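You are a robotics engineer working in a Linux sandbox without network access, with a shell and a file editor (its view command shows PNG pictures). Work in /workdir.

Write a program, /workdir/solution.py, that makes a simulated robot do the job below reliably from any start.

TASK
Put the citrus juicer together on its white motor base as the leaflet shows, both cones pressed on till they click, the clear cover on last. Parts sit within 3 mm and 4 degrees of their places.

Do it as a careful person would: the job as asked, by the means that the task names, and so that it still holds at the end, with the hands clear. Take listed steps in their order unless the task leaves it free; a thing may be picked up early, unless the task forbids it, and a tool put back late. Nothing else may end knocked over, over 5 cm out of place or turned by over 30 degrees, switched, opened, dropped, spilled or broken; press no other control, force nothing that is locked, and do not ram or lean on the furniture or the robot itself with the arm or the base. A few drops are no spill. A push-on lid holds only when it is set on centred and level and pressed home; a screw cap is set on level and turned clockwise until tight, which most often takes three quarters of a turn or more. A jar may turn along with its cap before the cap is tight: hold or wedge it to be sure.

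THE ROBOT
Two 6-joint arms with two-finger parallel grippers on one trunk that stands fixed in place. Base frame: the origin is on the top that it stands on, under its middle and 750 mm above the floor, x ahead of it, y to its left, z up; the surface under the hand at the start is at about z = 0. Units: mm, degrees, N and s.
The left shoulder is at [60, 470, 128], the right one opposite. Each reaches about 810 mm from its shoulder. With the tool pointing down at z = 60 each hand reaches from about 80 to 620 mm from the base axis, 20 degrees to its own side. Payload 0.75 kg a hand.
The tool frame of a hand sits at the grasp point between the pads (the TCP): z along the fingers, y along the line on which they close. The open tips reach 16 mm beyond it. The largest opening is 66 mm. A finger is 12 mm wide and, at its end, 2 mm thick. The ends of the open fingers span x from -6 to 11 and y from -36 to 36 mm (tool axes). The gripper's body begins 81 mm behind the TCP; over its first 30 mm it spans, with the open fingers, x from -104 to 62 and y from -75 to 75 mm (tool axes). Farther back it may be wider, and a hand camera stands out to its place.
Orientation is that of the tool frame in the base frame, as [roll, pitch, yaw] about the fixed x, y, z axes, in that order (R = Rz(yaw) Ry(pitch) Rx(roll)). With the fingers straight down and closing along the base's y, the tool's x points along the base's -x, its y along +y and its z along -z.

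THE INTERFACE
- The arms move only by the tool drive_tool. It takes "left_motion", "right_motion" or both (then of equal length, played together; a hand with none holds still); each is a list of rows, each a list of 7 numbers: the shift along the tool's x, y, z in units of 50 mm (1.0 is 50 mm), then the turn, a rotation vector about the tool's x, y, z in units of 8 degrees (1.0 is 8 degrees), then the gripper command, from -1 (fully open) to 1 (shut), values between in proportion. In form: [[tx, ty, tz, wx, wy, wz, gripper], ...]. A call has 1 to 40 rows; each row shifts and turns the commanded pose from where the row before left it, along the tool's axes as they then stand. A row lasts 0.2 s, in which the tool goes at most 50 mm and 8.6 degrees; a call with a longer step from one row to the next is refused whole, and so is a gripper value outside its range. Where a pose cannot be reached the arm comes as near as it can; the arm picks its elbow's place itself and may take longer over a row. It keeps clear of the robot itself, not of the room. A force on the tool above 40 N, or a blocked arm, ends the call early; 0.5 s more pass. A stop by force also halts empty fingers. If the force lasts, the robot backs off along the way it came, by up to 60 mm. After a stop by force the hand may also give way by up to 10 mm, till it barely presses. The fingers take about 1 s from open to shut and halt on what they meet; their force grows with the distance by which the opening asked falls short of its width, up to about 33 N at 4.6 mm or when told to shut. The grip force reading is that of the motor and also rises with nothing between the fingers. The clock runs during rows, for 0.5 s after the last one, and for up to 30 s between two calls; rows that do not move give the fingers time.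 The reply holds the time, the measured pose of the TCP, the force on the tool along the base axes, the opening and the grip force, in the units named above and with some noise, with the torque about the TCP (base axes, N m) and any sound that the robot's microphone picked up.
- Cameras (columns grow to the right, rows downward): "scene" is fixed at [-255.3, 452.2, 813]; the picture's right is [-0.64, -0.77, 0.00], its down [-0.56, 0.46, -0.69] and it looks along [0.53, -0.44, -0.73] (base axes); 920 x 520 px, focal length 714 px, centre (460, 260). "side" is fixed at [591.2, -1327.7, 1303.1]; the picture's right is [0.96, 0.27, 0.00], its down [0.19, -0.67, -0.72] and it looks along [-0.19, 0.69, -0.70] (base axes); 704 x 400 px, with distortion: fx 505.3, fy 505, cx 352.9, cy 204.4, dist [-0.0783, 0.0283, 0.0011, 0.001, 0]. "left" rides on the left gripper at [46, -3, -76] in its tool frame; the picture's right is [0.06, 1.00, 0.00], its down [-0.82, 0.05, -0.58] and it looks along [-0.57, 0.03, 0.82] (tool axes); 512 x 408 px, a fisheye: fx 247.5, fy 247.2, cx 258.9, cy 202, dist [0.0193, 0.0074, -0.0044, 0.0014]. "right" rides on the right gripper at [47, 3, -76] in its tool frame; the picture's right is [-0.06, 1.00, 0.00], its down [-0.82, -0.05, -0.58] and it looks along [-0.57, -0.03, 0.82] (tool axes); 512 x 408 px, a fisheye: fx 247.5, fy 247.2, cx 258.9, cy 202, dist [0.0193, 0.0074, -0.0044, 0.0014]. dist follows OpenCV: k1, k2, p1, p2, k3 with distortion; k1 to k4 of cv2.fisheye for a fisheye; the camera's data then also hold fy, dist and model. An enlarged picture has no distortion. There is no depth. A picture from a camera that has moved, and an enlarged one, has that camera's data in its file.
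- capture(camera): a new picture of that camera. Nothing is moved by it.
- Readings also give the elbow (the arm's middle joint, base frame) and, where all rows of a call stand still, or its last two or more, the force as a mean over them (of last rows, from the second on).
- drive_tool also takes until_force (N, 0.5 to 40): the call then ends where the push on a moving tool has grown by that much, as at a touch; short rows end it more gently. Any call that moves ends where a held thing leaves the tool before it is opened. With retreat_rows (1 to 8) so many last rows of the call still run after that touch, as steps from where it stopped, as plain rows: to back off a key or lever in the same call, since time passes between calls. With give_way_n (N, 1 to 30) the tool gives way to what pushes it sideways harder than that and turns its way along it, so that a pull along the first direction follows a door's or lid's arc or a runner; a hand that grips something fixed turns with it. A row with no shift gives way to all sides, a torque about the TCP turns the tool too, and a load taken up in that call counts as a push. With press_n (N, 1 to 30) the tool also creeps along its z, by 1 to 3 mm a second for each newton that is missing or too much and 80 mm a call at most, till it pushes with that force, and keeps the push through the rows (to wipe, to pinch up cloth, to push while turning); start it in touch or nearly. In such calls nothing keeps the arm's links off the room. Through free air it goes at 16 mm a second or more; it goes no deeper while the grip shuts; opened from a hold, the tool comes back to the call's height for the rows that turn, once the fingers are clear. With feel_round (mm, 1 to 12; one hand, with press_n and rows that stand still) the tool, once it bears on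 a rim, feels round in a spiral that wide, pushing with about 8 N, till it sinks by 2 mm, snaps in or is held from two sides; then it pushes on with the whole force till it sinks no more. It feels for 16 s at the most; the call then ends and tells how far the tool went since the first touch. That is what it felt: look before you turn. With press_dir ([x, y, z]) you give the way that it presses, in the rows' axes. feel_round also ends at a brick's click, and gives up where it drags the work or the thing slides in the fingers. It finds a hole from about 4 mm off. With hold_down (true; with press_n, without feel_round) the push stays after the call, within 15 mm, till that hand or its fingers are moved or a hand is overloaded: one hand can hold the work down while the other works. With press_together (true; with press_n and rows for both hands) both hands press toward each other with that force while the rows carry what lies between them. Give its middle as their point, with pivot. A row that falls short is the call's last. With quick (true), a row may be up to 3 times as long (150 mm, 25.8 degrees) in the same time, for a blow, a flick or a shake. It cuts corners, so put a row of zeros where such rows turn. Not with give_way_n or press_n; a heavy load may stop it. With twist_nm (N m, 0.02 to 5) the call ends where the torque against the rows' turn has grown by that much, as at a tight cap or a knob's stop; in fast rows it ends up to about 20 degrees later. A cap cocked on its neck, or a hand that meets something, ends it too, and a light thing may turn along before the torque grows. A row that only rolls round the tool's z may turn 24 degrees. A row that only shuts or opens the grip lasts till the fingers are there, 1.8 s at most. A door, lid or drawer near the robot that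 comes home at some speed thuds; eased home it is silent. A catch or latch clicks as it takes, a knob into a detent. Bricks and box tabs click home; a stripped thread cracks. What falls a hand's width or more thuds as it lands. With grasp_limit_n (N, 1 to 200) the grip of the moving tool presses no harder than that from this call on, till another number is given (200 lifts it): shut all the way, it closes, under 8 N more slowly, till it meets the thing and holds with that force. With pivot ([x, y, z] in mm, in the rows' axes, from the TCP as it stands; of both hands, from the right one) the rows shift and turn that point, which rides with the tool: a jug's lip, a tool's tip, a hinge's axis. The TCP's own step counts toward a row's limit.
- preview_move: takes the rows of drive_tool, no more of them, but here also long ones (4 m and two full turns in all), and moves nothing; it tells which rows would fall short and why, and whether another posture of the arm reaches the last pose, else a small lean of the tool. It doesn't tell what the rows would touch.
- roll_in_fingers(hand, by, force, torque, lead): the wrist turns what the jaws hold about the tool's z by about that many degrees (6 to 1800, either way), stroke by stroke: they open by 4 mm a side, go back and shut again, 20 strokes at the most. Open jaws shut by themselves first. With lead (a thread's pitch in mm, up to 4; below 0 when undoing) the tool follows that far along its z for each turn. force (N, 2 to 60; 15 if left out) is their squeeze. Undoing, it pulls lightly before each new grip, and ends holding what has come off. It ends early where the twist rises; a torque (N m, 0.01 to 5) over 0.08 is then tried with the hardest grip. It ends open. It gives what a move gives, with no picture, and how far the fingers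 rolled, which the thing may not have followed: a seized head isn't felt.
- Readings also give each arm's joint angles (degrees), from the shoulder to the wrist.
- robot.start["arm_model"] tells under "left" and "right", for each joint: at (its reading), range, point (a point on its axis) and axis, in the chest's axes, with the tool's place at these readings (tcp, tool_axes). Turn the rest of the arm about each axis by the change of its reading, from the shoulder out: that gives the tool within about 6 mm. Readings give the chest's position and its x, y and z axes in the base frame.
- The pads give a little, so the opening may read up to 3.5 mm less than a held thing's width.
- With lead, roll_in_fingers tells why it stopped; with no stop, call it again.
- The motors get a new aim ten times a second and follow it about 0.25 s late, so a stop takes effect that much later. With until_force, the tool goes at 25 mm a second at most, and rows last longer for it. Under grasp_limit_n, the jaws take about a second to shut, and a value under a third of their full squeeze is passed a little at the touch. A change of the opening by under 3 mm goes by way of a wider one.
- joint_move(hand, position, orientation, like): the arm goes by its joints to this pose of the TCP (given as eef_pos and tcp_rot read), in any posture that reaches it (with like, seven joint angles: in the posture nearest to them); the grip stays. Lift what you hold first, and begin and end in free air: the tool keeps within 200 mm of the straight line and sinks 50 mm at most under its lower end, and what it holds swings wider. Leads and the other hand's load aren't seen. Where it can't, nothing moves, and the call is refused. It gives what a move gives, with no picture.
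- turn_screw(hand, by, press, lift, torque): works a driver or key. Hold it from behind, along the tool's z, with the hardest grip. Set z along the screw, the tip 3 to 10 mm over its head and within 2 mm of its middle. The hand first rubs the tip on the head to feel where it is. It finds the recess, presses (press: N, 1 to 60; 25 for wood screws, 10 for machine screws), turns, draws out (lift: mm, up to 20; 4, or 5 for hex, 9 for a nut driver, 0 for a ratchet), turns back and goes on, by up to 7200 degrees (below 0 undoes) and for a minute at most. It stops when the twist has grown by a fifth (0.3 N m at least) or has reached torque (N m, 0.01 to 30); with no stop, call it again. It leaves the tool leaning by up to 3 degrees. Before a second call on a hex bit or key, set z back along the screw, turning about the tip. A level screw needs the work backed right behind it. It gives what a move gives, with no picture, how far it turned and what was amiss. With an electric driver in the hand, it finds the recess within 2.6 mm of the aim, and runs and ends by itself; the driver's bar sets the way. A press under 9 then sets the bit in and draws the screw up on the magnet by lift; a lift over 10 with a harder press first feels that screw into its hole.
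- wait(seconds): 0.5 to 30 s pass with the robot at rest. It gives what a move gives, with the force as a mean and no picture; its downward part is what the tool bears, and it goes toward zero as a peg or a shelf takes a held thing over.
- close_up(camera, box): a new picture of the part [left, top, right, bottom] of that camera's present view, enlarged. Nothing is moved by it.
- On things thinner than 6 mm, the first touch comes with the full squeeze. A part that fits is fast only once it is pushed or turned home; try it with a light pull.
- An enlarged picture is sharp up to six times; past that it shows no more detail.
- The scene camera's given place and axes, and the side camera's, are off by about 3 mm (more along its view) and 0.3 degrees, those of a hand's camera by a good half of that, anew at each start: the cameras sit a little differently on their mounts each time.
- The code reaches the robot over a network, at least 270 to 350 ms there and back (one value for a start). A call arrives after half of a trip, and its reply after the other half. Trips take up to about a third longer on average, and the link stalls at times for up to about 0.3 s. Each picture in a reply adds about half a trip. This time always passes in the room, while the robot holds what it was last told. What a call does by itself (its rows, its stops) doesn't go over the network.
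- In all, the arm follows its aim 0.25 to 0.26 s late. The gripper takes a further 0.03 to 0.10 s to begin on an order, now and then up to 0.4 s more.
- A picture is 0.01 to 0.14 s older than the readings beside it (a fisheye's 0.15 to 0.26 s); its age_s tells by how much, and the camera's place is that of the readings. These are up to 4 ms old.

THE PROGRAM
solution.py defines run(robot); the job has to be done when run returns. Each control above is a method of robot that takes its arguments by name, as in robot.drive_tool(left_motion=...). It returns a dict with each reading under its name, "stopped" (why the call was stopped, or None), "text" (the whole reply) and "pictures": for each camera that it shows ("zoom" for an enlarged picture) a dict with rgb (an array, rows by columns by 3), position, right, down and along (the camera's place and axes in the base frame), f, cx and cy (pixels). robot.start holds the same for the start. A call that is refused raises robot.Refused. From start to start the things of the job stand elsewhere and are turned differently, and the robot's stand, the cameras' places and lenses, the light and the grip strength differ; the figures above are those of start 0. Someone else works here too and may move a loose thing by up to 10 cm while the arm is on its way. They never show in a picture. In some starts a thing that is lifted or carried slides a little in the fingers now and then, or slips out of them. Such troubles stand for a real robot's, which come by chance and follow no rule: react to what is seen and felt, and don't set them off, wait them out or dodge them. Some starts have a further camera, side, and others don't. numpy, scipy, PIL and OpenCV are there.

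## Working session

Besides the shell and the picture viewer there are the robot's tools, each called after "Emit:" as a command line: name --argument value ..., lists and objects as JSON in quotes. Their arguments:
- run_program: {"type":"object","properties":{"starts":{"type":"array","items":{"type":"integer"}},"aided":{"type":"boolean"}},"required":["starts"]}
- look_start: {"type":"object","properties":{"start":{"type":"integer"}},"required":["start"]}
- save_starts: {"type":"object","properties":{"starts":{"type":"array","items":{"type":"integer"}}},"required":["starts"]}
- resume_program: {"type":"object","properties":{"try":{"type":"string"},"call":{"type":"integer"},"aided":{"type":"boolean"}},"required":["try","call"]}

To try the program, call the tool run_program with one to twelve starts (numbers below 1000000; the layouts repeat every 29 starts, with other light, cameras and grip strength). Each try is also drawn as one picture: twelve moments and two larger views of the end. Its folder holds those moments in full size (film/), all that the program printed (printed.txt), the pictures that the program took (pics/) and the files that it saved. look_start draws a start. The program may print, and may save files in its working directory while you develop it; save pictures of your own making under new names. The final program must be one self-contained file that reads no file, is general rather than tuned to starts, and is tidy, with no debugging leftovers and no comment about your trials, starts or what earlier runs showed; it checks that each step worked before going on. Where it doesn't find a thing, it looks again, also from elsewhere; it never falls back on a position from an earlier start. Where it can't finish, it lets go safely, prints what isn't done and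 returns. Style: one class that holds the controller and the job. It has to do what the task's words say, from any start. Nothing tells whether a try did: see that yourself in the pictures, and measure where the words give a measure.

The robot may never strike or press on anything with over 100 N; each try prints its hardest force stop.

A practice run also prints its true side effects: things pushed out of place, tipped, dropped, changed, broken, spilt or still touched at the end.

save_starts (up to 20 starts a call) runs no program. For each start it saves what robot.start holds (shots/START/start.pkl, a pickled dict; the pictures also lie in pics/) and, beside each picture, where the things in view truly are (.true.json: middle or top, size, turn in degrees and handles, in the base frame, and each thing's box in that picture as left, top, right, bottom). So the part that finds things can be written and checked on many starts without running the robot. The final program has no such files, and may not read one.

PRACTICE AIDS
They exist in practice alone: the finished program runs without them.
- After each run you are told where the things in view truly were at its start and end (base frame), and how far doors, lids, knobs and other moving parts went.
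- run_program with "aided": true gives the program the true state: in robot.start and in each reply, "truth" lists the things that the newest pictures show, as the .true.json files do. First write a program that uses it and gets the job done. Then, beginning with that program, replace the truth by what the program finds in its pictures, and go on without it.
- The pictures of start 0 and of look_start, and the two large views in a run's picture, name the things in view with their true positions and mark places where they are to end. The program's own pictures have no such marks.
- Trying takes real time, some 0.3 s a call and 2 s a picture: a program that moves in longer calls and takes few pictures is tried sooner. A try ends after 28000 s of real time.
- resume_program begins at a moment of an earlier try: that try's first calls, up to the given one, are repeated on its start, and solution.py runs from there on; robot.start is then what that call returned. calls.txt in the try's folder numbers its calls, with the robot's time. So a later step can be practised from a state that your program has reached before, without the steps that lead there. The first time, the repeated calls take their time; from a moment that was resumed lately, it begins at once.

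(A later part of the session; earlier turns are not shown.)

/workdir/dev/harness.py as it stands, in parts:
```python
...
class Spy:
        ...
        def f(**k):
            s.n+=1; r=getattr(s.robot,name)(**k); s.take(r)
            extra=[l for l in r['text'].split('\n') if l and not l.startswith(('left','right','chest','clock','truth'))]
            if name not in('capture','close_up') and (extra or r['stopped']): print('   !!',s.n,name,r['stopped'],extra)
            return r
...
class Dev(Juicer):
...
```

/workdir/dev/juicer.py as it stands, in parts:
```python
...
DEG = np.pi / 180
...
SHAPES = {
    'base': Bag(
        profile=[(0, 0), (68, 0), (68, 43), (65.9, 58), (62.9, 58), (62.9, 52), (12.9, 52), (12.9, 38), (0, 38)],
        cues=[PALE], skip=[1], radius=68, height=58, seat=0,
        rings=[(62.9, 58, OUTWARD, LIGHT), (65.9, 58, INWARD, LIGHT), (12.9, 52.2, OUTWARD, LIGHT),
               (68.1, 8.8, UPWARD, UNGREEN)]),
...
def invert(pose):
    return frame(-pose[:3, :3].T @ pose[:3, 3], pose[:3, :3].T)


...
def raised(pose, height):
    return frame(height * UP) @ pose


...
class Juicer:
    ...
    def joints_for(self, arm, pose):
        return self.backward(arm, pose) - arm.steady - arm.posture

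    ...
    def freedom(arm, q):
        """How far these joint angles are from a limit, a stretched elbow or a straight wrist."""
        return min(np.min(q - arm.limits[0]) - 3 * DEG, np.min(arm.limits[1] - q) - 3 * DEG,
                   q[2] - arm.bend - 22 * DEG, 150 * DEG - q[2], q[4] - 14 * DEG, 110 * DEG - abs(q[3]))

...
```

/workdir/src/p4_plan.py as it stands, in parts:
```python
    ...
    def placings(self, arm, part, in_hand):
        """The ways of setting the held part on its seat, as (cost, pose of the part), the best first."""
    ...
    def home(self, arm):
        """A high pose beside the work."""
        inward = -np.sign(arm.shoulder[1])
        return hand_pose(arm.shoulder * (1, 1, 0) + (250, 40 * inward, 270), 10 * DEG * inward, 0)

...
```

Emit:
run_program --starts '[0,5,12,18]' --aided true

```text
start 0: the program crashed; ended at 305 s after 185 calls; force stops 0; side effects: juicer sweep is still touched; picture: runs/017_start0/film.png
truly, at the start (base frame, mm): juicer motor base middle [212.0, -51.0, 29.0], turned -91.0 degrees; drive spindle middle [356.0, -89.0, 48.0], turned 125.0 degrees; juicer jug middle [172.0, 145.0, 30.0], turned 172.0 degrees; pulp strainer middle [152.0, -261.0, 11.0], turned 89.0 degrees; pulp sweep middle [441.0, 241.0, 8.0], turned -65.0 degrees; juicer cover middle [413.0, -415.0, 40.0], turned 104.0 degrees; small juicing cone middle [285.0, -167.0, 17.0], turned -94.0 degrees; large juicing cone middle [342.0, 26.0, 24.0], turned 93.0 degrees; leaflet middle [512.0, -50.0, 133.0], turned -92.0 degrees; pepper mill knob middle [298.0, 390.0, 9.0], turned 90.0 degrees; mill spring middle [218.0, 370.0, 8.0], turned 90.0 degrees; pepper mill foot middle [213.0, 443.0, 10.0], turned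 90.0 degrees; pepper grinder ring middle [313.0, 465.0, 7.0], turned 90.0 degrees; pepper mill body middle [233.0, 530.0, 44.0], turned 90.0 degrees; pepper mill head middle [333.0, 553.0, 17.0], turned -90.0 degrees
truly, at the end (base frame, mm): juicer motor base middle [212.0, -51.0, 29.0], turned -91.0 degrees; drive spindle middle [212.0, -51.0, 86.0], turned 149.0 degrees; juicer jug middle [227.0, -55.0, 82.0], turned 167.0 degrees; pulp strainer middle [211.0, -50.0, 111.0], turned 59.0 degrees; pulp sweep middle [440.0, 241.0, 36.0], turned -64.0 degrees; juicer cover middle [413.0, -415.0, 40.0], turned 104.0 degrees; small juicing cone middle [285.0, -167.0, 17.0], turned -94.0 degrees; large juicing cone middle [342.0, 26.0, 24.0], turned 93.0 degrees; pepper mill knob middle [298.0, 390.0, 9.0], turned 90.0 degrees; pepper grinder ring middle [313.0, 465.0, 7.0], turned 90.0 degrees; mill spring middle [218.0, 370.0, 8.0], turned 90.0 degrees; pepper mill foot middle [213.0, 443.0, 10.0], turned 90.0 degrees; pepper mill head middle [333.0, 553.0, 17.0], turned -90.0 degrees; pepper mill body middle [233.0, 530.0, 44.0], turned 90.0 degrees; leaflet middle [512.0, -50.0, 133.0], turned -92.0 degrees; pepper grinder shaft middle [348.0, 645.0, 69.0], turned -90.0 degrees
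.1  0.  -0.2 -0. ] err [-2.4  0.  -0.1] tilt 0.2/0
[173 279s] DONE strainer [211. -50. 100.] 0 base [212. -51.   0.]
[173 279s] checkpoint sweep
[173 279s] plan sweep left lean 17 cost 1.2 q [ 34.3  25.1  98.4 -21.5  56.4 100.8] 0.5s
[177 292s]   l measure sweep share 0.96 n 152 surp 1.4 OK shift [-0.4  1.8  0.1  0.2  0.   0.1] err [-4.4  3.5 -0. ] tilt 0.0/0
[180 298s]     nudge [ 0.1  0.  -8. ] -> [-0.1 -1.   0.9 -0.1 -0.3 -0.5] way [-0.   1.   0.3 -1.  -1.   1. ] bias [-2 -1  0  1  2 -2] F [-1.   1.4  0.4]
[181 299s]     nudge [-0.1 -1.  -5. ] -> [-0.8  0.1  0.1  0.1 -0.2 -0.4] way [-0.  1.  1. -0. -1.  0.] bias [-2 -3  2  2  1 -3] F [-0.1 -0.7  4.4]
[182 300s]     nudge [-0.8  0.1  0.1] -> [ 0.1 -0.2  0.   0.3 -0.5 -0.7] way [-0.   0.7  0.3  1.   1.   0. ] bias [-2 -2  2  0  0 -3] F [-0.1  0.1  1.9]
[185 304s]   gauge sweep True share 0.92 n 170 change(tool) [ 0.2  0.2 -0.9 -0.5 -1.8 -0.2] opening 2.1 err [-4.6  3.5  2. ] tilt 1.9/1
Traceback (most recent call last):
  File "solution.py", line 21, in run
    arm=s.pick(part); s.place(arm); s.set_opening(arm,66); s.look_round(arm); s.inspect(arm,part); part.seated=True
                      ~~~~~~~^^^^^
  File "/workdir/dev/juicer.py", line 903, in place
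    self.go_to(arm, goal(clear + 14), still=2)
    ~~~~~~~~~~^^^^^^^^^^^^^^^^^^^^^^^^^^^^^^^^
  File "/workdir/dev/juicer.py", line 835, in go_to
    self.swing(arm, best[1], 110 if arm.held else 180, still)
    ~~~~~~~~~~^^^^^^^^^^^^^^^^^^^^^^^^^^^^^^^^^^^^^^^^^^^^^^^
  File "/workdir/dev/juicer.py", line 301, in swing
    self.follow(arm, path, still)
    ~~~~~~~~~~~^^^^^^^^^^^^^^^^^^
  File "/workdir/dev/juicer.py", line 275, in follow
    self.drive(arm, commands, still)
    ~~~~~~~~~~^^^^^^^^^^^^^^^^^^^^^^
  File "/workdir/dev/juicer.py", line 254, in drive
    for q in np.linspace(arm.command, command, count + 1)[1:]:
             ~~~~~~~~~~~^^^^^^^^^^^^^^^^^^^^^^^^^^^^^^^^^
ValueError: Maximum allowed size exceeded

start 5: the program ran to its end; ended at 591 s after 347 calls; force stops 0; side effects: none; picture: runs/017_start5/film.png
truly, at the start (base frame, mm): juicer motor base middle [199.0, -58.0, 29.0], turned -88.0 degrees; drive spindle middle [305.0, -62.0, 48.0], turned 78.0 degrees; juicer jug middle [240.0, 108.0, 30.0], turned 175.0 degrees; pulp strainer middle [232.0, -216.0, 11.0], turned 88.0 degrees; pulp sweep middle [146.0, 277.0, 8.0], turned 106.0 degrees; juicer cover middle [335.0, -416.0, 40.0], turned 110.0 degrees; small juicing cone middle [367.0, -64.0, 17.0], turned -71.0 degrees; large juicing cone middle [366.0, 21.0, 24.0], turned 76.0 degrees; leaflet middle [553.0, 10.0, 133.0], turned -101.0 degrees; pepper mill knob middle [298.0, 390.0, 9.0], turned 90.0 degrees; mill spring middle [218.0, 370.0, 8.0], turned 90.0 degrees; pepper grinder ring middle [313.0, 465.0, 7.0], turned 90.0 degrees; pepper mill foot middle [213.0, 443.0, 10.0], turned 90.0 degrees; pepper mill body middle [233.0, 530.0, 44.0],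 turned 90.0 degrees; pepper mill head middle [333.0, 553.0, 17.0], turned -90.0 degrees
truly, at the end (base frame, mm): juicer motor base middle [199.0, -58.0, 29.0], turned -88.0 degrees; drive spindle middle [199.0, -57.0, 86.0], turned 88.0 degrees; juicer jug middle [214.0, -60.0, 82.0], turned 166.0 degrees; pulp strainer middle [199.0, -56.0, 111.0], turned 105.0 degrees; pulp sweep middle [189.0, -51.0, 112.0], turned 149.0 degrees; juicer cover middle [200.0, -56.0, 156.0], turned 165.0 degrees; small juicing cone middle [199.0, -57.0, 139.0], turned -61.0 degrees; large juicing cone middle [199.0, -57.0, 149.0], turned 90.0 degrees; pepper mill body middle [233.0, 530.0, 44.0], turned 90.0 degrees; pepper grinder ring middle [313.0, 465.0, 7.0], turned 90.0 degrees; pepper mill knob middle [298.0, 390.0, 9.0], turned 90.0 degrees; pepper mill foot middle [213.0, 443.0, 10.0], turned 90.0 degrees; pepper mill head middle [333.0, 553.0, 17.0], turned -90.0 degrees; mill spring middle [218.0, 370.0, 8.0], turned 90.0 degrees; pepper grinder shaft middle [348.0, 645.0, 69.0], turned -90.0 degrees; salt grinder shaft middle [348.0, 705.0, 69.0], turned -90.0 degrees
1  1  1] F [1.4 5.6 1.9]
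[334 568s]     nudge [ 0.2  0.2 -4. ] -> [ 0.3  0.5  0.   0.3 -0.3 -0.1] way [ 0.  -0.7  1.   0.  -1.  -0. ] bias [ 1 -3  1  0  1  1] F [1.1 6.1 2.5]
[335 569s]     nudge [ 0.3  0.5 -4. ] -> [-0.1  0.3  0.2  0.3 -0.3 -0.1] way [ 0.  -0.7  1.  -1.  -1.  -0. ] bias [ 1 -3  1  0  1  1] F [1.  6.6 1.1]
[336 571s]     nudge [-0.1  0.3 -4. ] -> [ 0.1  0.2 -0.5  0.2 -0.3 -0.1] way [ 0.  -0.7  1.   1.  -1.  -0. ] bias [ 1 -3  1  1  1  1] F [3.  5.6 1.8]
[337 572s]     nudge [ 0.1  0.2 -4. ] -> [-0.3 -0.8 -1.4  0.  -0.2 -0.1] way [ 0.  -0.7  1.   0.  -1.  -0. ] bias [ 1 -3  2  1  1  1] F [2.1 5.  2.2]
[338 573s]     nudge [-0.3 -0.8 -1.3] -> [ 0.   0.5  2.1  0.3 -0.3 -0.1] way [ 0.  -0.7  1.   0.  -1.  -0. ] bias [ 1 -3 -1  1  3  1] F [2.1 4.7 0.7]
[339 575s]     nudge [ 0.   0.5 -4. ] -> [ 0.1 -0.5 -1.   0.1 -0.3 -0.1] way [ 0.  -0.7  1.   0.  -1.  -0. ] bias [ 1 -2  0  1  2  1] F [2.7 5.3 0.9]
[340 576s]     nudge [ 0.1 -0.5 -4. ] -> [ 0.1 -0.5 -0.8  0.1 -0.2 -0.1] way [ 0.  -0.7  1.  -1.  -1.  -0. ] bias [ 1 -2  1  0  2  1] F [2.2 5.3 0.9]
[341 578s]     nudge [ 0.1 -0.5 -4. ] -> [-0.1 -0.2  0.2  0.1 -0.3 -0. ] way [ 0.  -0.7  1.  -1.  -1.  -0. ] bias [ 1 -2  0  0  3  1] F [2.2 4.7 1.2]
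[341 578s] left -0.17
[341 578s] before release [199.1 -54.3 115.3] [200.0, -56.0, 156.0] [116.0, 197.0] 0
[345 583s]   r measure base share 0.00 n 0 surp 0.0 NO shift [0. 0. 0. 0. 0. 0.] err [-0.   1.3 -0.1] tilt 0.0/0
[345 583s]   r measure spindle share 0.00 n 0 surp 0.0 NO shift [0. 0. 0. 0. 0. 0.] err [-0.3  0.7 -0.3] tilt 0.3/0
[345 583s]   r measure jug share 0.00 n 0 surp 0.0 NO shift [0. 0. 0. 0. 0. 0.] err [ 0.4  0.8 -0.5] tilt 0.2/0
[345 583s]   r measure strainer share 0.75 n 210 surp 0.5 OK shift [ 0.2 -0.1  0.1 -0.2  0.  -0. ] err [ 0.   1.3 -0.8] tilt 0.4/0
[345 583s]   r measure sweep share 0.12 n 4 surp 0.4 NO shift [-0.  -0.1 -0.1 -0.   0.  -0.3] err [ 1.6  1.1 -0.8] tilt 0.1/0
[345 583s]   r measure small cone share 0.00 n 0 surp 0.0 NO shift [0. 0. 0. 0. 0. 0.] err [-0.6  1.3 -0.8] tilt 0.3/0
[345 583s]   r measure large cone share 0.83 n 49 surp 0.4 OK shift [ 0.  -0.   0.3  0.  -0.1  0.3] err [-0.4  2.  -1.9] tilt 0.3/0
[345 583s]   r measure cover share 0.91 n 138 surp 1.5 OK shift [ 1.1  0.7 -1.5 -0.2 -0.2 -0.3] err [-0.1  2.2 -1.5] tilt 0.2/0
[346 583s]   r measure cover share 0.92 n 138 surp 0.7 OK shift [ 0.1  0.1 -0.4  0.  -0.1  0.1] err [-0.   2.3 -1.6] tilt 0.2/0
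[346 583s] DONE cover [200. -56. 116.] 0 base [199. -58.   0.]

start 12: the program crashed; ended at 309 s after 188 calls; force stops 0; side effects: juicer sweep is still touched; picture: runs/017_start12/film.png
truly, at the start (base frame, mm): juicer motor base middle [204.0, -60.0, 29.0], turned -175.0 degrees; drive spindle middle [326.0, -53.0, 48.0], turned 105.0 degrees; juicer jug middle [304.0, 139.0, 30.0], turned -172.0 degrees; pulp strainer middle [183.0, -222.0, 11.0], turned 95.0 degrees; pulp sweep middle [295.0, 286.0, 8.0], turned 174.0 degrees; juicer cover middle [295.0, -457.0, 40.0], turned 128.0 degrees; small juicing cone middle [364.0, -168.0, 17.0], turned 5.0 degrees; large juicing cone middle [365.0, 16.0, 24.0], turned 103.0 degrees; leaflet middle [528.0, -158.0, 133.0], turned -91.0 degrees; pepper mill knob middle [298.0, 390.0, 9.0], turned 90.0 degrees; mill spring middle [218.0, 370.0, 8.0], turned 90.0 degrees; pepper mill foot middle [213.0, 443.0, 10.0], turned 90.0 degrees; pepper grinder ring middle [313.0, 465.0, 7.0], turned 90.0 degrees; pepper mill body middle [233.0, 530.0, 44.0], turned 90.0 degrees
truly, at the end (base frame, mm): juicer motor base middle [204.0, -60.0, 29.0], turned -175.0 degrees; drive spindle middle [204.0, -60.0, 86.0], turned 120.0 degrees; juicer jug middle [218.0, -63.0, 82.0], turned 167.0 degrees; pulp strainer middle [203.0, -60.0, 111.0], turned 92.0 degrees; pulp sweep middle [297.0, 287.0, 39.0], turned 174.0 degrees; juicer cover middle [295.0, -457.0, 40.0], turned 128.0 degrees; small juicing cone middle [364.0, -168.0, 17.0], turned 5.0 degrees; large juicing cone middle [365.0, 16.0, 24.0], turned 103.0 degrees; pepper mill knob middle [298.0, 390.0, 9.0], turned 90.0 degrees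; mill spring middle [218.0, 370.0, 8.0], turned 90.0 degrees; pepper grinder ring middle [313.0, 465.0, 7.0], turned 90.0 degrees; pepper mill body middle [233.0, 530.0, 44.0], turned 90.0 degrees; pepper mill head middle [333.0, 553.0, 17.0], turned -90.0 degrees; pepper grinder shaft middle [348.0, 645.0, 69.0], turned -90.0 degrees; leaflet middle [528.0, -158.0, 133.0], turned -91.0 degrees; spinach cannelloni middle [162.0, -722.0, 22.0], turned -91.0 degrees
]   r measure base share 0.55 n 23 surp 0.3 NO shift [ 0.2  0.1 -0.   0.   0.   0. ] err [-2.2 -0.2 -0.1] tilt 0.0/0
[176 285s]   r measure spindle share 0.97 n 32 surp 0.4 OK shift [-0.2 -0.1  0.  -0.  -0.1 -0. ] err [-1.7  1.8  0.6] tilt 1.1/0
[176 285s]   r measure jug share 0.00 n 0 surp 0.0 NO shift [0. 0. 0. 0. 0. 0.] err [-1.2 -0.2  0. ] tilt 0.1/0
[176 285s]   r measure strainer share 0.93 n 291 surp 0.7 OK shift [-0.6 -0.3  0.7 -0.1 -0.2  0. ] err [-2.3 -0.1 -0.1] tilt 0.2/0
[176 285s]   r measure sweep share 0.89 n 65 surp 0.6 OK shift [ 1.3 -0.3 -0.  -0.   0.  -0.2] err [ 2.7 -1.9 -0. ] tilt 0.0/0
[176 285s]   r measure small cone share 0.78 n 25 surp 0.3 OK shift [ 0.2 -0.2 -0.1  0.   0.  -0. ] err [-2.9 -1.6 -0. ] tilt 0.0/0
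[176 285s]   r measure large cone share 1.00 n 36 surp 0.3 OK shift [ 0.2  0.3 -0.   0.  -0.   0. ] err [-1.4 -1.2  0. ] tilt 0.0/0
[177 285s]   r measure strainer share 0.92 n 251 surp 1.0 OK shift [-0.1  0.3  0.2  0.  -0.2 -0. ] err [-2.4 -0.  -0. ] tilt 0.2/0
[177 285s] DONE strainer [203. -60. 100.] 0 base [204. -60.   0.]
[177 285s] checkpoint sweep
[177 285s] plan sweep left lean 17 cost 0.5 q [ 34.9   4.  131.3  15.7  31.8 -44.1] 0.5s
[181 297s]   l measure sweep share 0.93 n 146 surp 0.9 OK shift [-0.9 -0.4  0.1 -0.1  0.   0.3] err [ 2.2 -2.2  0. ] tilt 0.0/0
[184 303s]     nudge [-0.8  0.6 -8. ] -> [ 0.   0.7  0.4  0.3 -0.2 -0.2] way [ 0.  1.  1.  1. -1. -1.] bias [ 0 -3  0 -1  2  2] F [ 0.2 -1.   1.9]
[185 305s]     nudge [ 0.   0.7 -6.3] -> [-0.2  0.5 -0.3  0.1 -0.3  0.5] way [ 0.  1.  1.  1. -1. -1.] bias [ 1 -4  2 -3 -1  5] F [-0.1 -1.2  2.5]
[188 309s]   gauge sweep True share 0.91 n 171 change(tool) [-0.3  1.1 -0.1 -0.3 -1.9 -0.2] opening 2.0 err [ 1.5 -2.   0.2] tilt 1.9/0
Traceback (most recent call last):
  File "solution.py", line 21, in run
    arm=s.pick(part); s.place(arm); s.set_opening(arm,66); s.look_round(arm); s.inspect(arm,part); part.seated=True
                      ~~~~~~~^^^^^
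  File "/workdir/dev/juicer.py", line 903, in place
    self.go_to(arm, goal(clear + 14), still=2)
    ~~~~~~~~~~^^^^^^^^^^^^^^^^^^^^^^^^^^^^^^^^
  File "/workdir/dev/juicer.py", line 834, in go_to
    raise self.Trouble(f'the {arm.name} arm finds no free way')
RuntimeError: the left arm finds no free way

start 18: the program ran to its end; ended at 641 s after 387 calls; force stops 0; side effects: none; picture: runs/017_start18/film.png
truly, at the start (base frame, mm): juicer motor base middle [241.0, -1.0, 29.0], turned -3.0 degrees; drive spindle middle [354.0, -28.0, 48.0], turned 88.0 degrees; juicer jug middle [270.0, 165.0, 30.0], turned -179.0 degrees; pulp strainer middle [223.0, -197.0, 11.0], turned 100.0 degrees; pulp sweep middle [320.0, 328.0, 8.0], turned 94.0 degrees; juicer cover middle [266.0, -393.0, 40.0], turned 52.0 degrees; small juicing cone middle [371.0, -127.0, 17.0], turned 68.0 degrees; large juicing cone middle [406.0, 108.0, 24.0], turned 90.0 degrees; leaflet middle [580.0, 20.0, 133.0], turned -99.0 degrees; mill spring middle [268.0, 420.0, 8.0], turned 90.0 degrees; pepper mill knob middle [348.0, 440.0, 9.0], turned 90.0 degrees; pepper mill foot middle [263.0, 493.0, 10.0], turned 90.0 degrees; pepper grinder ring middle [363.0, 515.0, 7.0], turned 90.0 degrees; pepper mill body middle [283.0, 580.0, 44.0], turned 90.0 degrees; pepper mill head middle [383.0, 603.0, 17.0], turned -90.0 degrees
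truly, at the end (base frame, mm): juicer motor base middle [241.0, -1.0, 29.0], turned -3.0 degrees; drive spindle middle [241.0, -1.0, 86.0], turned 105.0 degrees; juicer jug middle [257.0, -6.0, 82.0], turned 165.0 degrees; pulp strainer middle [241.0, -2.0, 111.0], turned 104.0 degrees; pulp sweep middle [253.0, -1.0, 112.0], turned -2.0 degrees; juicer cover middle [243.0, -2.0, 156.0], turned 16.0 degrees; small juicing cone middle [241.0, -1.0, 139.0], turned 89.0 degrees; large juicing cone middle [241.0, -1.0, 149.0], turned 60.0 degrees; pepper mill knob middle [348.0, 440.0, 9.0], turned 90.0 degrees; pepper mill body middle [283.0, 580.0, 44.0], turned 90.0 degrees; pepper mill foot middle [263.0, 493.0, 10.0], turned 90.0 degrees; pepper grinder ring middle [363.0, 515.0, 7.0], turned 90.0 degrees; pepper mill head middle [383.0, 603.0, 17.0], turned -90.0 degrees; pepper grinder shaft middle [398.0, 695.0, 69.0], turned -90.0 degrees; spinach cannelloni middle [212.0, -672.0, 22.0], turned -91.0 degrees; mill caddy middle [289.0, 725.0, 9.0], turned -90.0 degrees
 0] F [ 1.9  4.1 -0.2]
[374 618s]     nudge [ 0.7 -0.5 -1.3] -> [-1.   0.3  1.7  0.4  0.2  0.1] way [ 0.  -0.7  1.  -1.  -1.  -0. ] bias [-1 -4  1  3 -1  0] F [3.4 6.3 2.1]
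[375 620s]     nudge [-1.   0.3 -1.3] -> [ 0.8 -0.2 -1.6  0.2 -0.2  0. ] way [ 0.  -0.7  1.   1.  -1.  -0. ] bias [ 0 -4  2  2 -2  0] F [1.7 4.9 0.8]
[376 621s]     nudge [ 0.8 -0.2 -1.3] -> [ 0.5 -0.  -1.4  0.2 -0.1  0.1] way [ 0.  -0.7  1.  -1.  -1.  -0. ] bias [ 0 -4  4  1 -4  0] F [ 0.7  3.4 -1.9]
[377 622s]     nudge [ 0.5 -0.  -4. ] -> [ 0.1 -0.3 -0.8  0.2 -0.   0.1] way [ 0.  -0.7  1.  -1.  -1.  -0. ] bias [-1 -3  4  1 -4  0] F [2.4 6.4 1.6]
[378 624s]     nudge [ 0.1 -0.3 -4. ] -> [-0.4 -1.  -1.7  0.1  0.1  0.1] way [ 0.  -0.7  1.  -1.  -1.  -0. ] bias [-1 -3  6  1 -4  0] F [1.6 5.7 2.5]
[379 625s]     nudge [-0.4 -1.  -1.3] -> [ 0.3 -0.1  1.3  0.2 -0.1  0.1] way [ 0.  -0.7  1.  -0.  -0.  -0. ] bias [ 0 -3  4  0 -2  0] F [1.5 5.5 1.9]
[380 626s]     nudge [ 0.3 -0.1 -4. ] -> [-0.3 -0.4 -1.1  0.2  0.   0.1] way [ 0.  -0.7  1.  -1.  -1.  -0. ] bias [ 0 -3  5  1 -3  0] F [1.7 6.2 1.5]
[381 628s]     nudge [-0.3 -0.4 -2.4] -> [ 0.1 -0.1 -0.4 -0.  -0.1  0.2] way [ 0.  -0.7  1.   1.  -1.  -0. ] bias [ 0 -1  3  0  0  0] F [2.7 6.9 7. ]
[381 628s] left 0.37
[381 628s] before release [240.1  -0.4 115.9] [243.0, -2.0, 156.0] [116.0, 196.0] 0
[385 633s]   r measure base share 0.00 n 0 surp 0.0 NO shift [0. 0. 0. 0. 0. 0.] err [-2.1 -0.  -0.1] tilt 0.0/0
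[385 633s]   r measure spindle share 0.00 n 0 surp 0.0 NO shift [0. 0. 0. 0. 0. 0.] err [-0.9  1.6  0.6] tilt 0.9/0
[385 633s]   r measure jug share 0.00 n 0 surp 0.0 NO shift [0. 0. 0. 0. 0. 0.] err [-1.5  0.2  0.1] tilt 0.1/0
[385 633s]   r measure strainer share 0.72 n 194 surp 1.3 OK shift [-0.1 -0.7  0.3 -0.1 -0.1  0. ] err [-0.7  1.5  0. ] tilt 0.0/0
[385 633s]   r measure sweep share 0.40 n 14 surp 0.4 NO shift [-0.1  0.1  0.   0.   0.1 -0.2] err [-2.9  0.2 -0.3] tilt 0.2/0
[385 633s]   r measure small cone share 0.00 n 0 surp 0.0 NO shift [0. 0. 0. 0. 0. 0.] err [-0.   1.3 -0.9] tilt 0.3/0
[385 633s]   r measure large cone share 0.47 n 29 surp 1.8 NO shift [-0.1  0.9  0.8 -0.1 -0.1 -0.1] err [-0.4 -0.6 -3.3] tilt 0.2/0
[385 633s]   r measure cover share 0.93 n 138 surp 1.0 OK shift [ 1.6 -0.1  0.1 -0.   0.1  0. ] err [-1.6  1.5 -0.4] tilt 0.1/0
[386 633s]   r measure cover share 0.92 n 137 surp 0.2 OK shift [ 0.1 -0.  -0.1 -0.  -0.  -0. ] err [-1.5  1.5 -0.5] tilt 0.1/0
[386 633s] DONE cover [243.  -2. 116.] 0 base [241.  -1.   0.]
```

```bash
cd /workdir; for r in 017_start5 017_start18; do grep -v nudge runs/$r/printed.txt | sed -n '/checkpoint sweep/,$p' | grep -v "share 0.00" | cut -c1-190 | grep -v "measure \(base\|jug\|strainer\|spindle\)" ; done | head -130
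```

```text
[137 241s] checkpoint sweep
[137 241s] plan sweep left lean -10 cost 1.3 q [ 53.    0.3 134.3   9.8  53.   37.4] 0.6s
[141 253s]   l measure sweep share 0.97 n 180 surp 0.9 OK shift [-0.2 -0.4  0.1  0.   0.3 -0.5] err [-0.2 -1.4 -0. ] tilt 0.0/0
[149 266s]   gauge sweep True share 0.94 n 144 change(tool) [ 0.3 -0.5  0.4 -0.8  0.  -0.6] opening 1.8 err [-0.5 -1.7 -0. ] tilt 1.1/0
[151 274s]   gauge sweep True share 0.93 n 143 change(tool) [-0.3 -0.1  0.5  0.4 -0.3  0.1] opening 1.8 err [ 1.1 -1.1 -0.3] tilt 0.5/0
[174 306s] left -0.44
[174 306s] before release [198.2 -55.6 103.3] [189.0, -50.0, 112.0] [104.0, 119.0] 0
[178 312s]   l measure sweep share 0.90 n 107 surp 0.7 OK shift [ 0.6 -0.2 -0.3 -0.4  0.3  0. ] err [ 0.9 -0.8 -0.4] tilt 0.2/0
[178 312s]   l measure large cone share 0.89 n 33 surp 0.5 OK shift [ 0.1 -0.5 -0.3 -0.   0.  -0.1] err [-1.  0. -0.] tilt 0.0/0
[179 312s]   l measure sweep share 0.78 n 135 surp 0.6 OK shift [ 0.1  0.2  0.1  0.2 -0.3 -0.1] err [ 1.  -0.7 -0.4] tilt 0.0/0
[179 312s] DONE sweep [197.7 -54.8 104. ] 0 base [199. -58.   0.]
[179 312s] checkpoint small cone
[179 312s] plan small cone right lean -10 cost 0.4 q [53.8 46.3 58.4 -2.  84.9 -5.3] 1.0s
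[183 327s]   r measure small cone share 0.96 n 192 surp 2.2 OK shift [ 1.8  0.7  1.4  0.2 -0.2 -0. ] err [-0.5  0.7  0. ] tilt 0.0/0
[194 345s]   gauge small cone True share 0.80 n 89 change(tool) [ 1.   0.3  0.3  0.6 -2.7  0.2] opening 38.2 err [-0.9  0.2  0.4] tilt 1.9/1
[196 352s]   gauge small cone True share 0.89 n 102 change(tool) [-0.1 -0.  -0.5  0.  -1.8  0. ] opening 38.2 err [-1.2 -0.6  0.9] tilt 1.7/3
[197 352s]   r measure sweep share 1.00 n 24 surp 0.5 NO shift [ 0.2 -0.  -0.   0.  -0.   0.1] err [ 1.1 -0.5 -0.5] tilt 0.0/0
   !! 214 drive_tool None ['heard: snap']
[218 382s] left 0.64
[218 382s] before release [198.2 -56.1 121.6] [200.0, -55.0, 139.0] [121.0, 157.0] 2
[220 384s] press 5 [198.4 -56.  121.6] [200.0, -55.0, 139.0] [121.0, 157.0] 2 [0.3 1.4 7.2] 38.1
[222 388s] press 10 [198.6 -55.5 121.4] [200.0, -55.0, 139.0] [121.0, 157.0] 2 [ 0.6  2.7 11.8] 38.1
[224 391s] press 16 [198.8 -55.4 121.1] [200.0, -55.0, 139.0] [121.0, 156.0] 1 [ 0.8  2.5 16.2] 38.1
[226 394s] press 24 [199.4 -54.4 119.8] [201.0, -54.0, 139.0] [120.0, 157.0] 2 [ 0.6  2.3 23.2] 38.3
[231 401s]   r measure sweep share 0.88 n 46 surp 0.5 OK shift [-0.1 -0.2 -0.1 -0.1  0.   0.1] err [ 1.1  0.4 -0.6] tilt 0.0/0
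[231 401s]   r measure small cone share 0.90 n 56 surp 1.2 OK shift [-1.  -1.7 -0.1 -0.1  0.  -0. ] err [-0.5  1.1 -1.1] tilt 0.0/0
[232 401s]   r measure small cone share 0.91 n 168 surp 1.1 OK shift [-0.3 -0.1  0.8 -0.3  0.5  0. ] err [-0.7  1.  -0.5] tilt 0.2/0
[232 401s] DONE small cone [199. -57. 122.] 0 base [199. -58.   0.]
[232 401s] checkpoint large cone
[232 401s] plan large cone right lean 10 cost 0.0 q [57.8 45.3 60.3  0.3 64.   1.3] 0.9s
[235 410s]   r measure large cone share 0.65 n 113 surp 1.6 OK shift [ 0.1  0.   1.2  0.3 -0.1  0. ] err [-0.8  0.3  0. ] tilt 0.0/0
[254 439s]   gauge large cone True share 0.94 n 82 change(tool) [ 0.  -1.1  0.5 -0.1 -1.3 -0.1] opening 54.9 err [-1.   0.6 -0.2] tilt 0.9/0
[256 446s]   gauge large cone True share 0.82 n 71 change(tool) [ 0.   0.1 -0.1 -0.3 -0.   0.1] opening 54.9 err [-1.5  0.6 -0.7] tilt 0.4/1
[257 446s]   r measure sweep share 1.00 n 32 surp 0.8 OK shift [-0.  -0.2 -0.3 -0.1 -0.4  0.2] err [ 1.3  0.6 -0.8] tilt 0.1/0
[257 446s]   r measure small cone share 1.00 n 18 surp 0.2 NO shift [ 0.1  0.   0.   0.   0.  -0. ] err [-0.7  1.1 -0.7] tilt 0.3/0
[286 488s] left 4.51
[286 488s] before release [198.8 -56.6 125.5] [201.0, -54.0, 151.0] [122.0, 180.0] 9
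[288 490s] press 5 [198.3 -57.1 125.9] [200.0, -55.0, 151.0] [122.0, 180.0] 9 [-0.3 -0.6  7. ] 55.0
[290 493s] press 10 [199.2 -55.  124.5] [201.0, -53.0, 150.0] [122.0, 178.0] 7 [ 0.7  2.5 10. ] 55.0
   !! 291 drive_tool None ['heard: snap']
[292 496s] press 16 [199.  -53.3 122.7] [200.0, -52.0, 149.0] [122.0, 175.0] 4 [ 0.8  3.2 17.1] 55.0
[294 499s] press 24 [199.2 -53.3 122.6] [200.0, -53.0, 149.0] [123.0, 174.0] 3 [ 0.2  1.6 24.9] 55.0
[299 506s]   r measure sweep share 0.81 n 22 surp 1.1 NO shift [-0.1 -0.1 -0.3 -0.   0.  -0.7] err [ 1.5  0.9 -0.7] tilt 0.1/0
[299 506s]   r measure large cone share 0.83 n 60 surp 1.4 OK shift [-0.4 -1.7  0.9  0.  -0.1  0. ] err [-0.4  2.4 -3.7] tilt 0.0/0
[300 506s]   r measure large cone share 0.66 n 109 surp 3.0 OK shift [-0.1 -0.5  2.6  0.8  0.2 -3.7] err [-0.5  2.  -2. ] tilt 0.3/0
[300 506s] DONE large cone [199. -57. 125.] 0 base [199. -58.   0.]
[300 506s] checkpoint cover
[300 506s] plan cover right lean 0 cost 0.0 q [ 10.6  -6.7 127.2  -0.2  59.2  -4.7] 0.6s
[303 516s]   r measure cover share 0.99 n 145 surp 1.5 OK shift [-0.2  3.5 -0.1  0.1 -0.  -0.1] err [1.3 0.8 0. ] tilt 0.0/0
[315 535s]   gauge cover True share 1.00 n 119 change(tool) [-0.1 -0.5 -0.7 -0.  -0.3 -0. ] opening 22.3 err [0.9 1.8 1.2] tilt 0.4/0
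[317 543s]   gauge cover True share 1.00 n 121 change(tool) [ 0.   0.1 -0.  -0.1 -0.  -0. ] opening 22.3 err [-1.5  0.8 -0.3] tilt 0.4/1
[318 543s]   r measure sweep share 0.41 n 12 surp 0.5 NO shift [-0.  -0.1 -0.1 -0.   0.  -0.3] err [ 1.6  1.1 -0.8] tilt 0.1/0
[318 543s]   r measure large cone share 0.90 n 44 surp 0.3 OK shift [ 0.1 -0.1  0.1  0.1 -0.   0. ] err [-0.4  2.  -2. ] tilt 0.3/0
[341 578s] left -0.17
[341 578s] before release [199.1 -54.3 115.3] [200.0, -56.0, 156.0] [116.0, 197.0] 0
[345 583s]   r measure sweep share 0.12 n 4 surp 0.4 NO shift [-0.  -0.1 -0.1 -0.   0.  -0.3] err [ 1.6  1.1 -0.8] tilt 0.1/0
[345 583s]   r measure large cone share 0.83 n 49 surp 0.4 OK shift [ 0.  -0.   0.3  0.  -0.1  0.3] err [-0.4  2.  -1.9] tilt 0.3/0
[345 583s]   r measure cover share 0.91 n 138 surp 1.5 OK shift [ 1.1  0.7 -1.5 -0.2 -0.2 -0.3] err [-0.1  2.2 -1.5] tilt 0.2/0
[346 583s]   r measure cover share 0.92 n 138 surp 0.7 OK shift [ 0.1  0.1 -0.4  0.  -0.1  0.1] err [-0.   2.3 -1.6] tilt 0.2/0
[346 583s] DONE cover [200. -56. 116.] 0 base [199. -58.   0.]
[174 282s] checkpoint sweep
[174 282s] plan sweep left lean 10 cost 0.1 q [ 31.7   5.6 127.9  -4.9  36.5   6.6] 0.6s
[178 296s]   l measure sweep share 0.83 n 125 surp 1.8 OK shift [-1.6 -1.   0.3 -0.1 -0.  -0.4] err [-1.8 -2.7  0. ] tilt 0.0/0
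[185 307s]   gauge sweep True share 0.91 n 165 change(tool) [-0.3  3.  -1.3  0.4 -0.8  0.5] opening 2.0 err [-2.1 -3.7  1.8] tilt 0.6/0
[187 316s]   gauge sweep True share 0.82 n 150 change(tool) [-0.  -0.  -0.  -0.3 -0.3 -0.2] opening 2.1 err [-3.3 -1.1  0.7] tilt 0.2/1
[203 338s] left 0.73
[203 338s] before release [239.6  -1.3 104.4] [254.0, -1.0, 112.0] [104.0, 120.0] 0
[207 344s]   l measure sweep share 0.68 n 98 surp 0.5 NO shift [ 0.3  0.5  0.  -0.2  0.  -1.6] err [-3.4 -1.7 -0.3] tilt 0.0/0
[207 344s]   l measure small cone share 0.91 n 31 surp 1.1 OK shift [ 1.   0.1  0.5 -0.  -0.1  0.1] err [-2.9  0.  -0. ] tilt 0.0/0
[208 344s]   l measure sweep share 0.75 n 94 surp 0.6 OK shift [ 0.3  0.7 -0.1  0.  -0.  -1.7] err [-3.2 -1.1 -0.4] tilt 0.0/0
[208 344s] DONE sweep [243.    0.3 104. ] 0 base [241.  -1.   0.]
[208 344s] checkpoint small cone
[208 344s] plan small cone right lean 10 cost 0.0 q [49.  23.6 98.6 -2.1 46.3 -3.7] 1.0s
[212 360s]   r measure small cone share 0.74 n 122 surp 1.0 OK shift [-0.6 -0.1 -0.3  0.1 -0.1 -0. ] err [-3.3 -0.1 -0. ] tilt 0.0/0
[228 383s]   gauge small cone True share 0.71 n 84 change(tool) [ 0.  -0.1  0.3  0.1 -0.6  0. ] opening 38.7 err [-3.7 -0.3 -0.3] tilt 0.3/1
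[230 390s]   gauge small cone True share 0.71 n 84 change(tool) [-0.  -0.1  0.   0.4 -0.  -0.1] opening 38.7 err [-2.7  1.2  0.8] tilt 0.6/0
[231 390s]   r measure sweep share 0.94 n 46 surp 1.5 OK shift [ 0.6  0.2  0.2  0.3 -0.1  0.7] err [-3.2 -1.  -0.2] tilt 0.2/0
   !! 248 drive_tool None ['heard: snap']
[251 418s] left 0.69
[251 418s] before release [239.5  -1.6 121.7] [241.0, -1.0, 139.0] [122.0, 156.0] 0
[253 421s] press 5 [240.4   1.4 121.7] [242.0, 2.0, 139.0] [121.0, 156.0] 1 [-0.8 -1.9  7.9] 38.7
[255 424s] press 10 [240.8   2.4 121.5] [243.0, 3.0, 139.0] [121.0, 157.0] 2 [-0.2 -0.  12.7] 38.7
[257 427s] press 16 [241.    2.9 121.5] [243.0, 3.0, 139.0] [121.0, 157.0] 2 [ 0.2  1.1 17.6] 38.7
[259 430s] press 24 [241.8   6.1 121.1] [244.0, 6.0, 139.0] [120.0, 158.0] 4 [-0.1  1.  23.6] 38.7
[264 437s]   r measure sweep share 0.81 n 30 surp 1.4 OK shift [ 0.4 -0.3 -0.3  0.1  0.1 -0.4] err [-3.1 -0.  -0.2] tilt 0.3/0
[264 437s]   r measure small cone share 0.86 n 54 surp 3.6 OK shift [-0.9 -5.7 -0.1  0.3 -0.1 -0.1] err [-0.1  0.9 -1.3] tilt 0.2/0
[265 437s]   r measure small cone share 0.56 n 87 surp 1.0 OK shift [-0.1 -0.3  0.9  0.3  0.  -1. ] err [-0.1  0.7 -0.8] tilt 0.3/0
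[265 437s] DONE small cone [241.   0. 122.] 0 base [241.  -1.   0.]
[265 437s] checkpoint large cone
[265 437s] plan large cone left lean 10 cost 0.0 q [47.8 30.5 87.9 -3.9 51.4  3. ] 1.4s
[269 452s]   l measure large cone share 0.56 n 92 surp 1.8 OK shift [ 0.2  0.3  1.2 -0.1 -0.   0. ] err [-2.5 -0.7  0.1] tilt 0.0/0
[288 480s]   gauge large cone True share 0.89 n 74 change(tool) [-0.2 -0.2 -1.1  0.1 -0.2  0. ] opening 55.2 err [-2.1 -0.7  1.3] tilt 0.6/1
[290 487s]   gauge large cone True share 0.67 n 56 change(tool) [ 0.   0.  -0.1 -0.1  0.2  0. ] opening 55.2 err [-2.3 -0.9  0. ] tilt 0.2/0
[291 487s]   l measure sweep share 0.53 n 16 surp 0.6 NO shift [ 0.1  0.  -0.1 -0.1  0.1 -0.4] err [-3.1  0.6 -0.2] tilt 0.2/0
[291 487s]   l measure small cone share 0.57 n 13 surp 1.0 NO shift [ 0.1 -0.4  0.3  0.   0.1 -0.1] err [-0.2  0.7 -0.9] tilt 0.3/0
   !! 311 drive_tool None ['heard: snap']
[314 521s] left 3.66
[314 521s] before release [239.7  -0.9 124.7] [241.0, 0.0, 148.0] [124.0, 173.0] 1
[316 524s] press 5 [239.5  -0.8 124.7] [241.0, 0.0, 148.0] [124.0, 173.0] 1 [ 0.6 -1.9  6.4] 55.2
[318 527s] press 10 [240.   -1.6 124.6] [241.0, -1.0, 148.0] [124.0, 173.0] 1 [ 0.9 -2.9 11.2] 55.2
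[320 530s] press 16 [240.4  -2.4 124.4] [242.0, -1.0, 148.0] [124.0, 172.0] 0 [ 0.4 -1.8 15.5] 55.2
[322 533s] press 24 [241.7  -5.4 124.2] [243.0, -4.0, 148.0] [123.0, 173.0] 2 [-0.5 -0.5 23.2] 55.2
[327 540s]   l measure sweep share 0.62 n 24 surp 0.7 NO shift [ 0.2  0.2 -0.3  0.   0.1 -0.3] err [-3.   0.6 -0.3] tilt 0.2/0
[327 540s]   l measure large cone share 0.72 n 56 surp 2.7 OK shift [-1.2  4.1  0.4  0.  -0.1 -0. ] err [-0.5 -1.1 -4. ] tilt 0.1/0
[327 540s]   l measure cover share 0.82 n 64 surp 1.6 OK shift [ 0.3  1.7 -1.5  0.1  0.   0. ] err [-2.8  1.  -0. ] tilt 0.0/0
[328 540s]   l measure large cone share 0.54 n 87 surp 2.3 NO shift [-0.3  1.1  1.5 -0.4  0.2  2.7] err [-0.5 -1.2 -3.9] tilt 0.1/0
[328 540s] DONE large cone [241.  -1. 125.] 0 base [241.  -1.   0.]
[328 540s] checkpoint cover
[328 540s] plan cover right lean 10 cost 1.3 q [  13.6  -18.2  138.5    8.    60.4 -103. ] 0.6s
[332 556s]   r measure cover share 1.00 n 138 surp 1.5 OK shift [-1.6 -0.4 -0.6 -0.4  0.3 -0. ] err [-3.5  1.1 -0. ] tilt 0.0/0
[339 567s]   gauge cover True share 1.00 n 113 change(tool) [-0.2  1.   0.1 -0.4  0.2  0. ] opening 21.9 err [-5.3  1.   0.8] tilt 0.7/1
[341 575s]   gauge cover True share 1.00 n 110 change(tool) [ 0.3 -0.1 -0.1  0.1  0.1 -0. ] opening 21.9 err [-2.  -0.1  0.9] tilt 0.7/1
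[342 575s]   r measure sweep share 0.65 n 17 surp 0.5 NO shift [-0.   0.2  0.1  0.1 -0.  -0. ] err [-2.9  0.2 -0.3] tilt 0.2/0
[342 575s]   r measure large cone share 0.76 n 38 surp 2.1 OK shift [ 0.1  1.3  1.2 -0.2 -0.1 -0.1] err [-0.5 -0.6 -3.3] tilt 0.2/0
[381 628s] left 0.37
[381 628s] before release [240.1  -0.4 115.9] [243.0, -2.0, 156.0] [116.0, 196.0] 0
[385 633s]   r measure sweep share 0.40 n 14 surp 0.4 NO shift [-0.1  0.1  0.   0.   0.1 -0.2] err [-2.9  0.2 -0.3] tilt 0.2/0
[385 633s]   r measure large cone share 0.47 n 29 surp 1.8 NO shift [-0.1  0.9  0.8 -0.1 -0.1 -0.1] err [-0.4 -0.6 -3.3] tilt 0.2/0
[385 633s]   r measure cover share 0.93 n 138 surp 1.0 OK shift [ 1.6 -0.1  0.1 -0.   0.1  0. ] err [-1.6  1.5 -0.4] tilt 0.1/0
[386 633s]   r measure cover share 0.92 n 137 surp 0.2 OK shift [ 0.1 -0.  -0.1 -0.  -0.  -0. ] err [-1.5  1.5 -0.5] tilt 0.1/0
[386 633s] DONE cover [243.  -2. 116.] 0 base [241.  -1.   0.]
```

View /workdir/runs/017_start5/film.png

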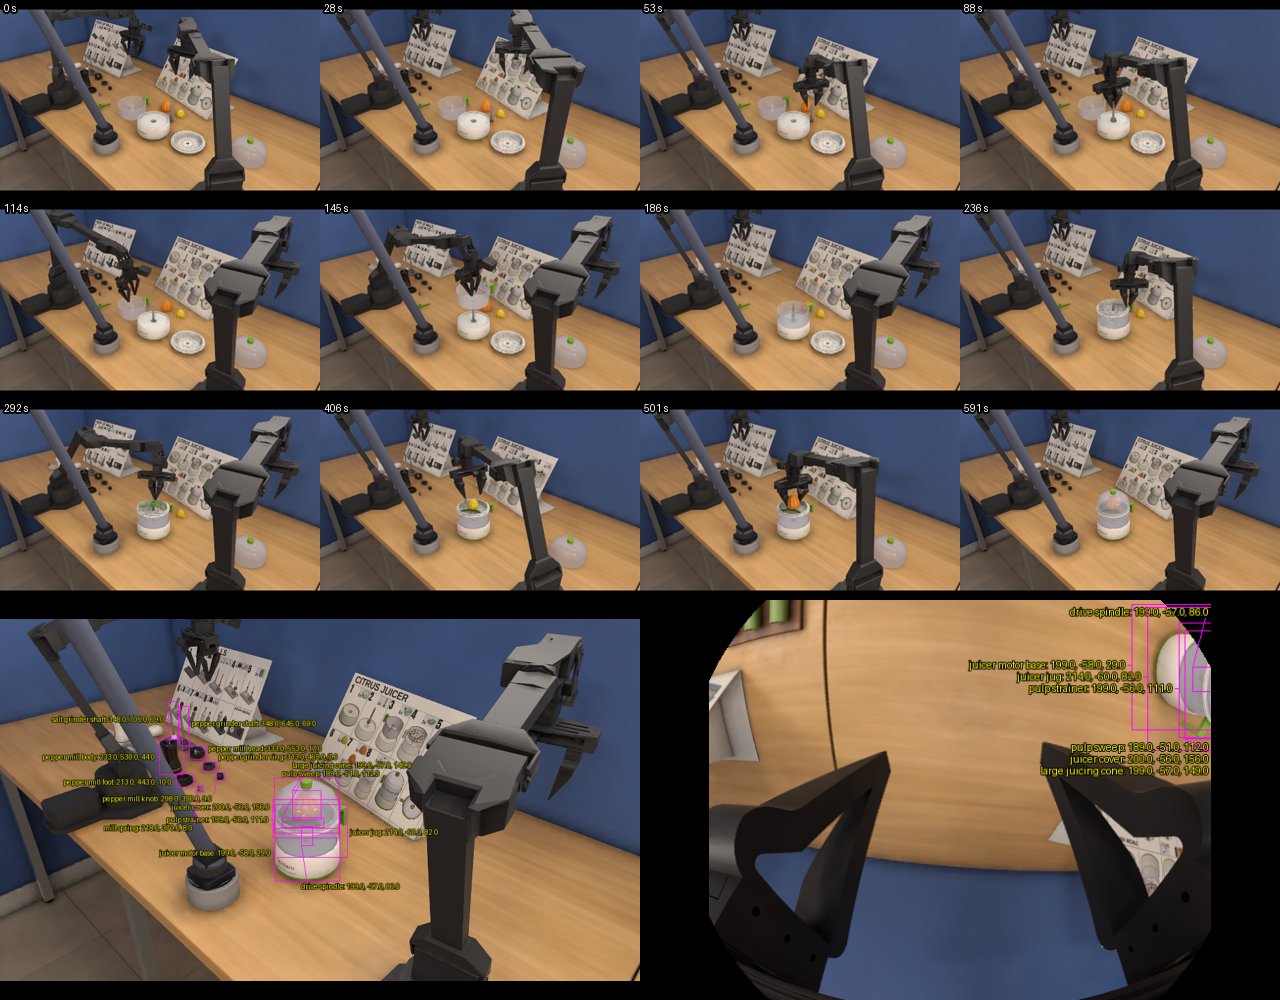

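```bash
cd /workdir
cat > dev/off.py <<'E'
import sys,glob,os; sys.path.insert(0,'/workdir/dev')
from harness import *
class Fake:
    Refused=Exception
def load(path):
    d=pickle.load(open(path,'rb')); f=Fake()
    f.start=d.get('start') or pickle.load(open(sorted(glob.glob(os.path.dirname(path)+'/ck_*.pkl'))[0],'rb'))['start']
    s=Dev(f); s.arms,s.parts,s.doubt,s.leaflet=d['arms'],d['parts'],d['doubt'],d['leaflet']; s.robot.truth=d['truth']
    for p in s.parts.values(): p.shape=SHAPES[p.name]
    s.saved=d.get('view')
    return s
E
python - <<'E'
import sys; sys.path.insert(0,'/workdir/dev')
from off import *
for r in ('017_start0','017_start12'):
    s=load(sorted(glob.glob(f'runs/{r}/v*.pkl'))[-1]); arm=s.arms[0]; part=arm.held
    print(r,part.name,arm.q/DEG,arm.limits/DEG)
    o=s.placings(arm,part,arm.grasp)
    for c,p in o[:4]:
        g=p@invert(arm.grasp); print(c,s.joints_for(arm,g)/DEG,s.joints_for(arm,raised(g,45))/DEG,s.freedom(arm,s.joints_for(arm,raised(g,45)))/DEG)
    print(s.home(arm),s.joints_for(arm,s.home(arm))/DEG)
E
grep "measure jug" runs/017_start18/printed.txt | head
```

```text
017_start0 sweep [ 33.9  22.5  96.4 -19.8  61.4  98.9] [[-175. -104.    2. -175. -105. -175.]
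 [ 175.   70.  178.  175.  126.  175.]]
0.0007944894167261648 [75.  35.4 59.4 -1.6 67.4  0.9] [75.  35.4 50.9 -1.6 75.9  0.8] 17.693956465992386
0.0174776910693807 [ 74.4  35.6  59.2   3.   68.  -15.8] [ 74.4  35.5  50.7   2.8  76.6 -15.1] 17.465723250980556
0.03104952652825932 [75.6 35.7 58.9 -6.3 68.3 17.5] [75.6 35.7 50.4 -6.1 76.9 16.7] 17.140768483629056
0.08780950403415291 [ 73.8  36.   58.4   7.3  70.2 -32.1] [ 73.8  36.1  49.7   7.   78.7 -30.8] 16.460411672471103
[[ -1.    0.2   0.  313.7]
 [  0.2   1.   -0.  429.3]
 [ -0.    0.   -1.  286. ]
 [  0.    0.    0.    1. ]] [  9.9 -18.   97.8  -1.4  98.8   0. ]
017_start12 sweep [ 34.9  -0.4 129.2  12.6  37.8 -40. ] [[-175. -104.    2. -175. -105. -175.]
 [ 175.   70.  178.  175.  126.  175.]]
0.05995313711499088 [75.  36.9 57.1 -1.4 69.6  1.7] [75.  37.  48.3 -1.4 78.3  1.7] 15.067892227791818
0.10711415635288442 [ 74.4  37.1  56.6   3.4  70.4 -14.9] [ 74.4  37.3  47.7   3.2  79.2 -14.2] 14.463669638592757
0.2711551487045371 [ 73.8  37.9  55.4   7.8  72.9 -31.2] [ 73.8  38.2  46.2   7.5  81.6 -29.8] 12.96713809822794
0.5485712306748433 [75.7 37.  56.9 -6.2 70.4 18.3] [75.7 37.2 48.  -6.  79.  17.6] 14.776445201561373
[[ -1.    0.2   0.  313.7]
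 [  0.2   1.   -0.  429.5]
 [ -0.    0.   -1.  286. ]
 [  0.    0.    0.    1. ]] [  9.2 -18.   97.8  -1.3 100.8   0.7]
[8 11s]   l measure jug share 0.86 n 124 surp 0.7 OK shift [ 1.4 -4.3 -0.4 -0.  -0.2 -0.2] err [ 0.4 -3.   0. ] tilt 0.0/0
[10 17s]   l measure jug share 0.89 n 107 surp 0.9 OK shift [-0.1  0.9  0.  -0.1  0.  -0. ] err [-0.1 -2.   0. ] tilt 0.0/0
[13 23s]   r measure jug share 0.60 n 55 surp 0.6 NO shift [-0.1  0.2 -1.3 -0.3 -0.2 -0. ] err [ 0.  -1.6  0. ] tilt 0.0/0
[53 92s]   r measure jug share 0.76 n 133 surp 1.3 OK shift [ 0.3  1.   0.4 -0.1  0.  -0.1] err [-0.9  0.3  0. ] tilt 0.0/0
[58 107s]   l measure jug share 0.77 n 161 surp 2.2 OK shift [ 0.9 -0.5  2.3  0.2 -0.3 -0.1] err [-0.8 -0.8  0.1] tilt 0.0/0
[127 206s]   l measure jug share 0.65 n 128 surp 0.4 NO shift [-0.   0.5  0.2  0.2  0.1  0. ] err [-1.3 -1.3  0. ] tilt 0.0/0
[128 206s]   l measure jug share 0.66 n 131 surp 0.5 OK shift [0.2 0.6 0.2 0.2 0.  0. ] err [-1.1 -0.9  0.1] tilt 0.1/0
[144 242s]   r measure jug share 0.56 n 28 surp 1.5 NO shift [ 0.1  0.5  0.2 -0.7 -0.2 -0.2] err [-1.3 -0.7  0.1] tilt 0.1/0
[173 282s]   r measure jug share 0.48 n 14 surp 0.8 NO shift [ 0.1  0.7  0.1  0.2  0.  -0.1] err [-1.3 -0.6  0.1] tilt 0.1/0
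[188 316s]   l measure jug share 0.00 n 0 surp 0.0 NO shift [0. 0. 0. 0. 0. 0.] err [-1.5 -0.8  0.1] tilt 0.1/0
```

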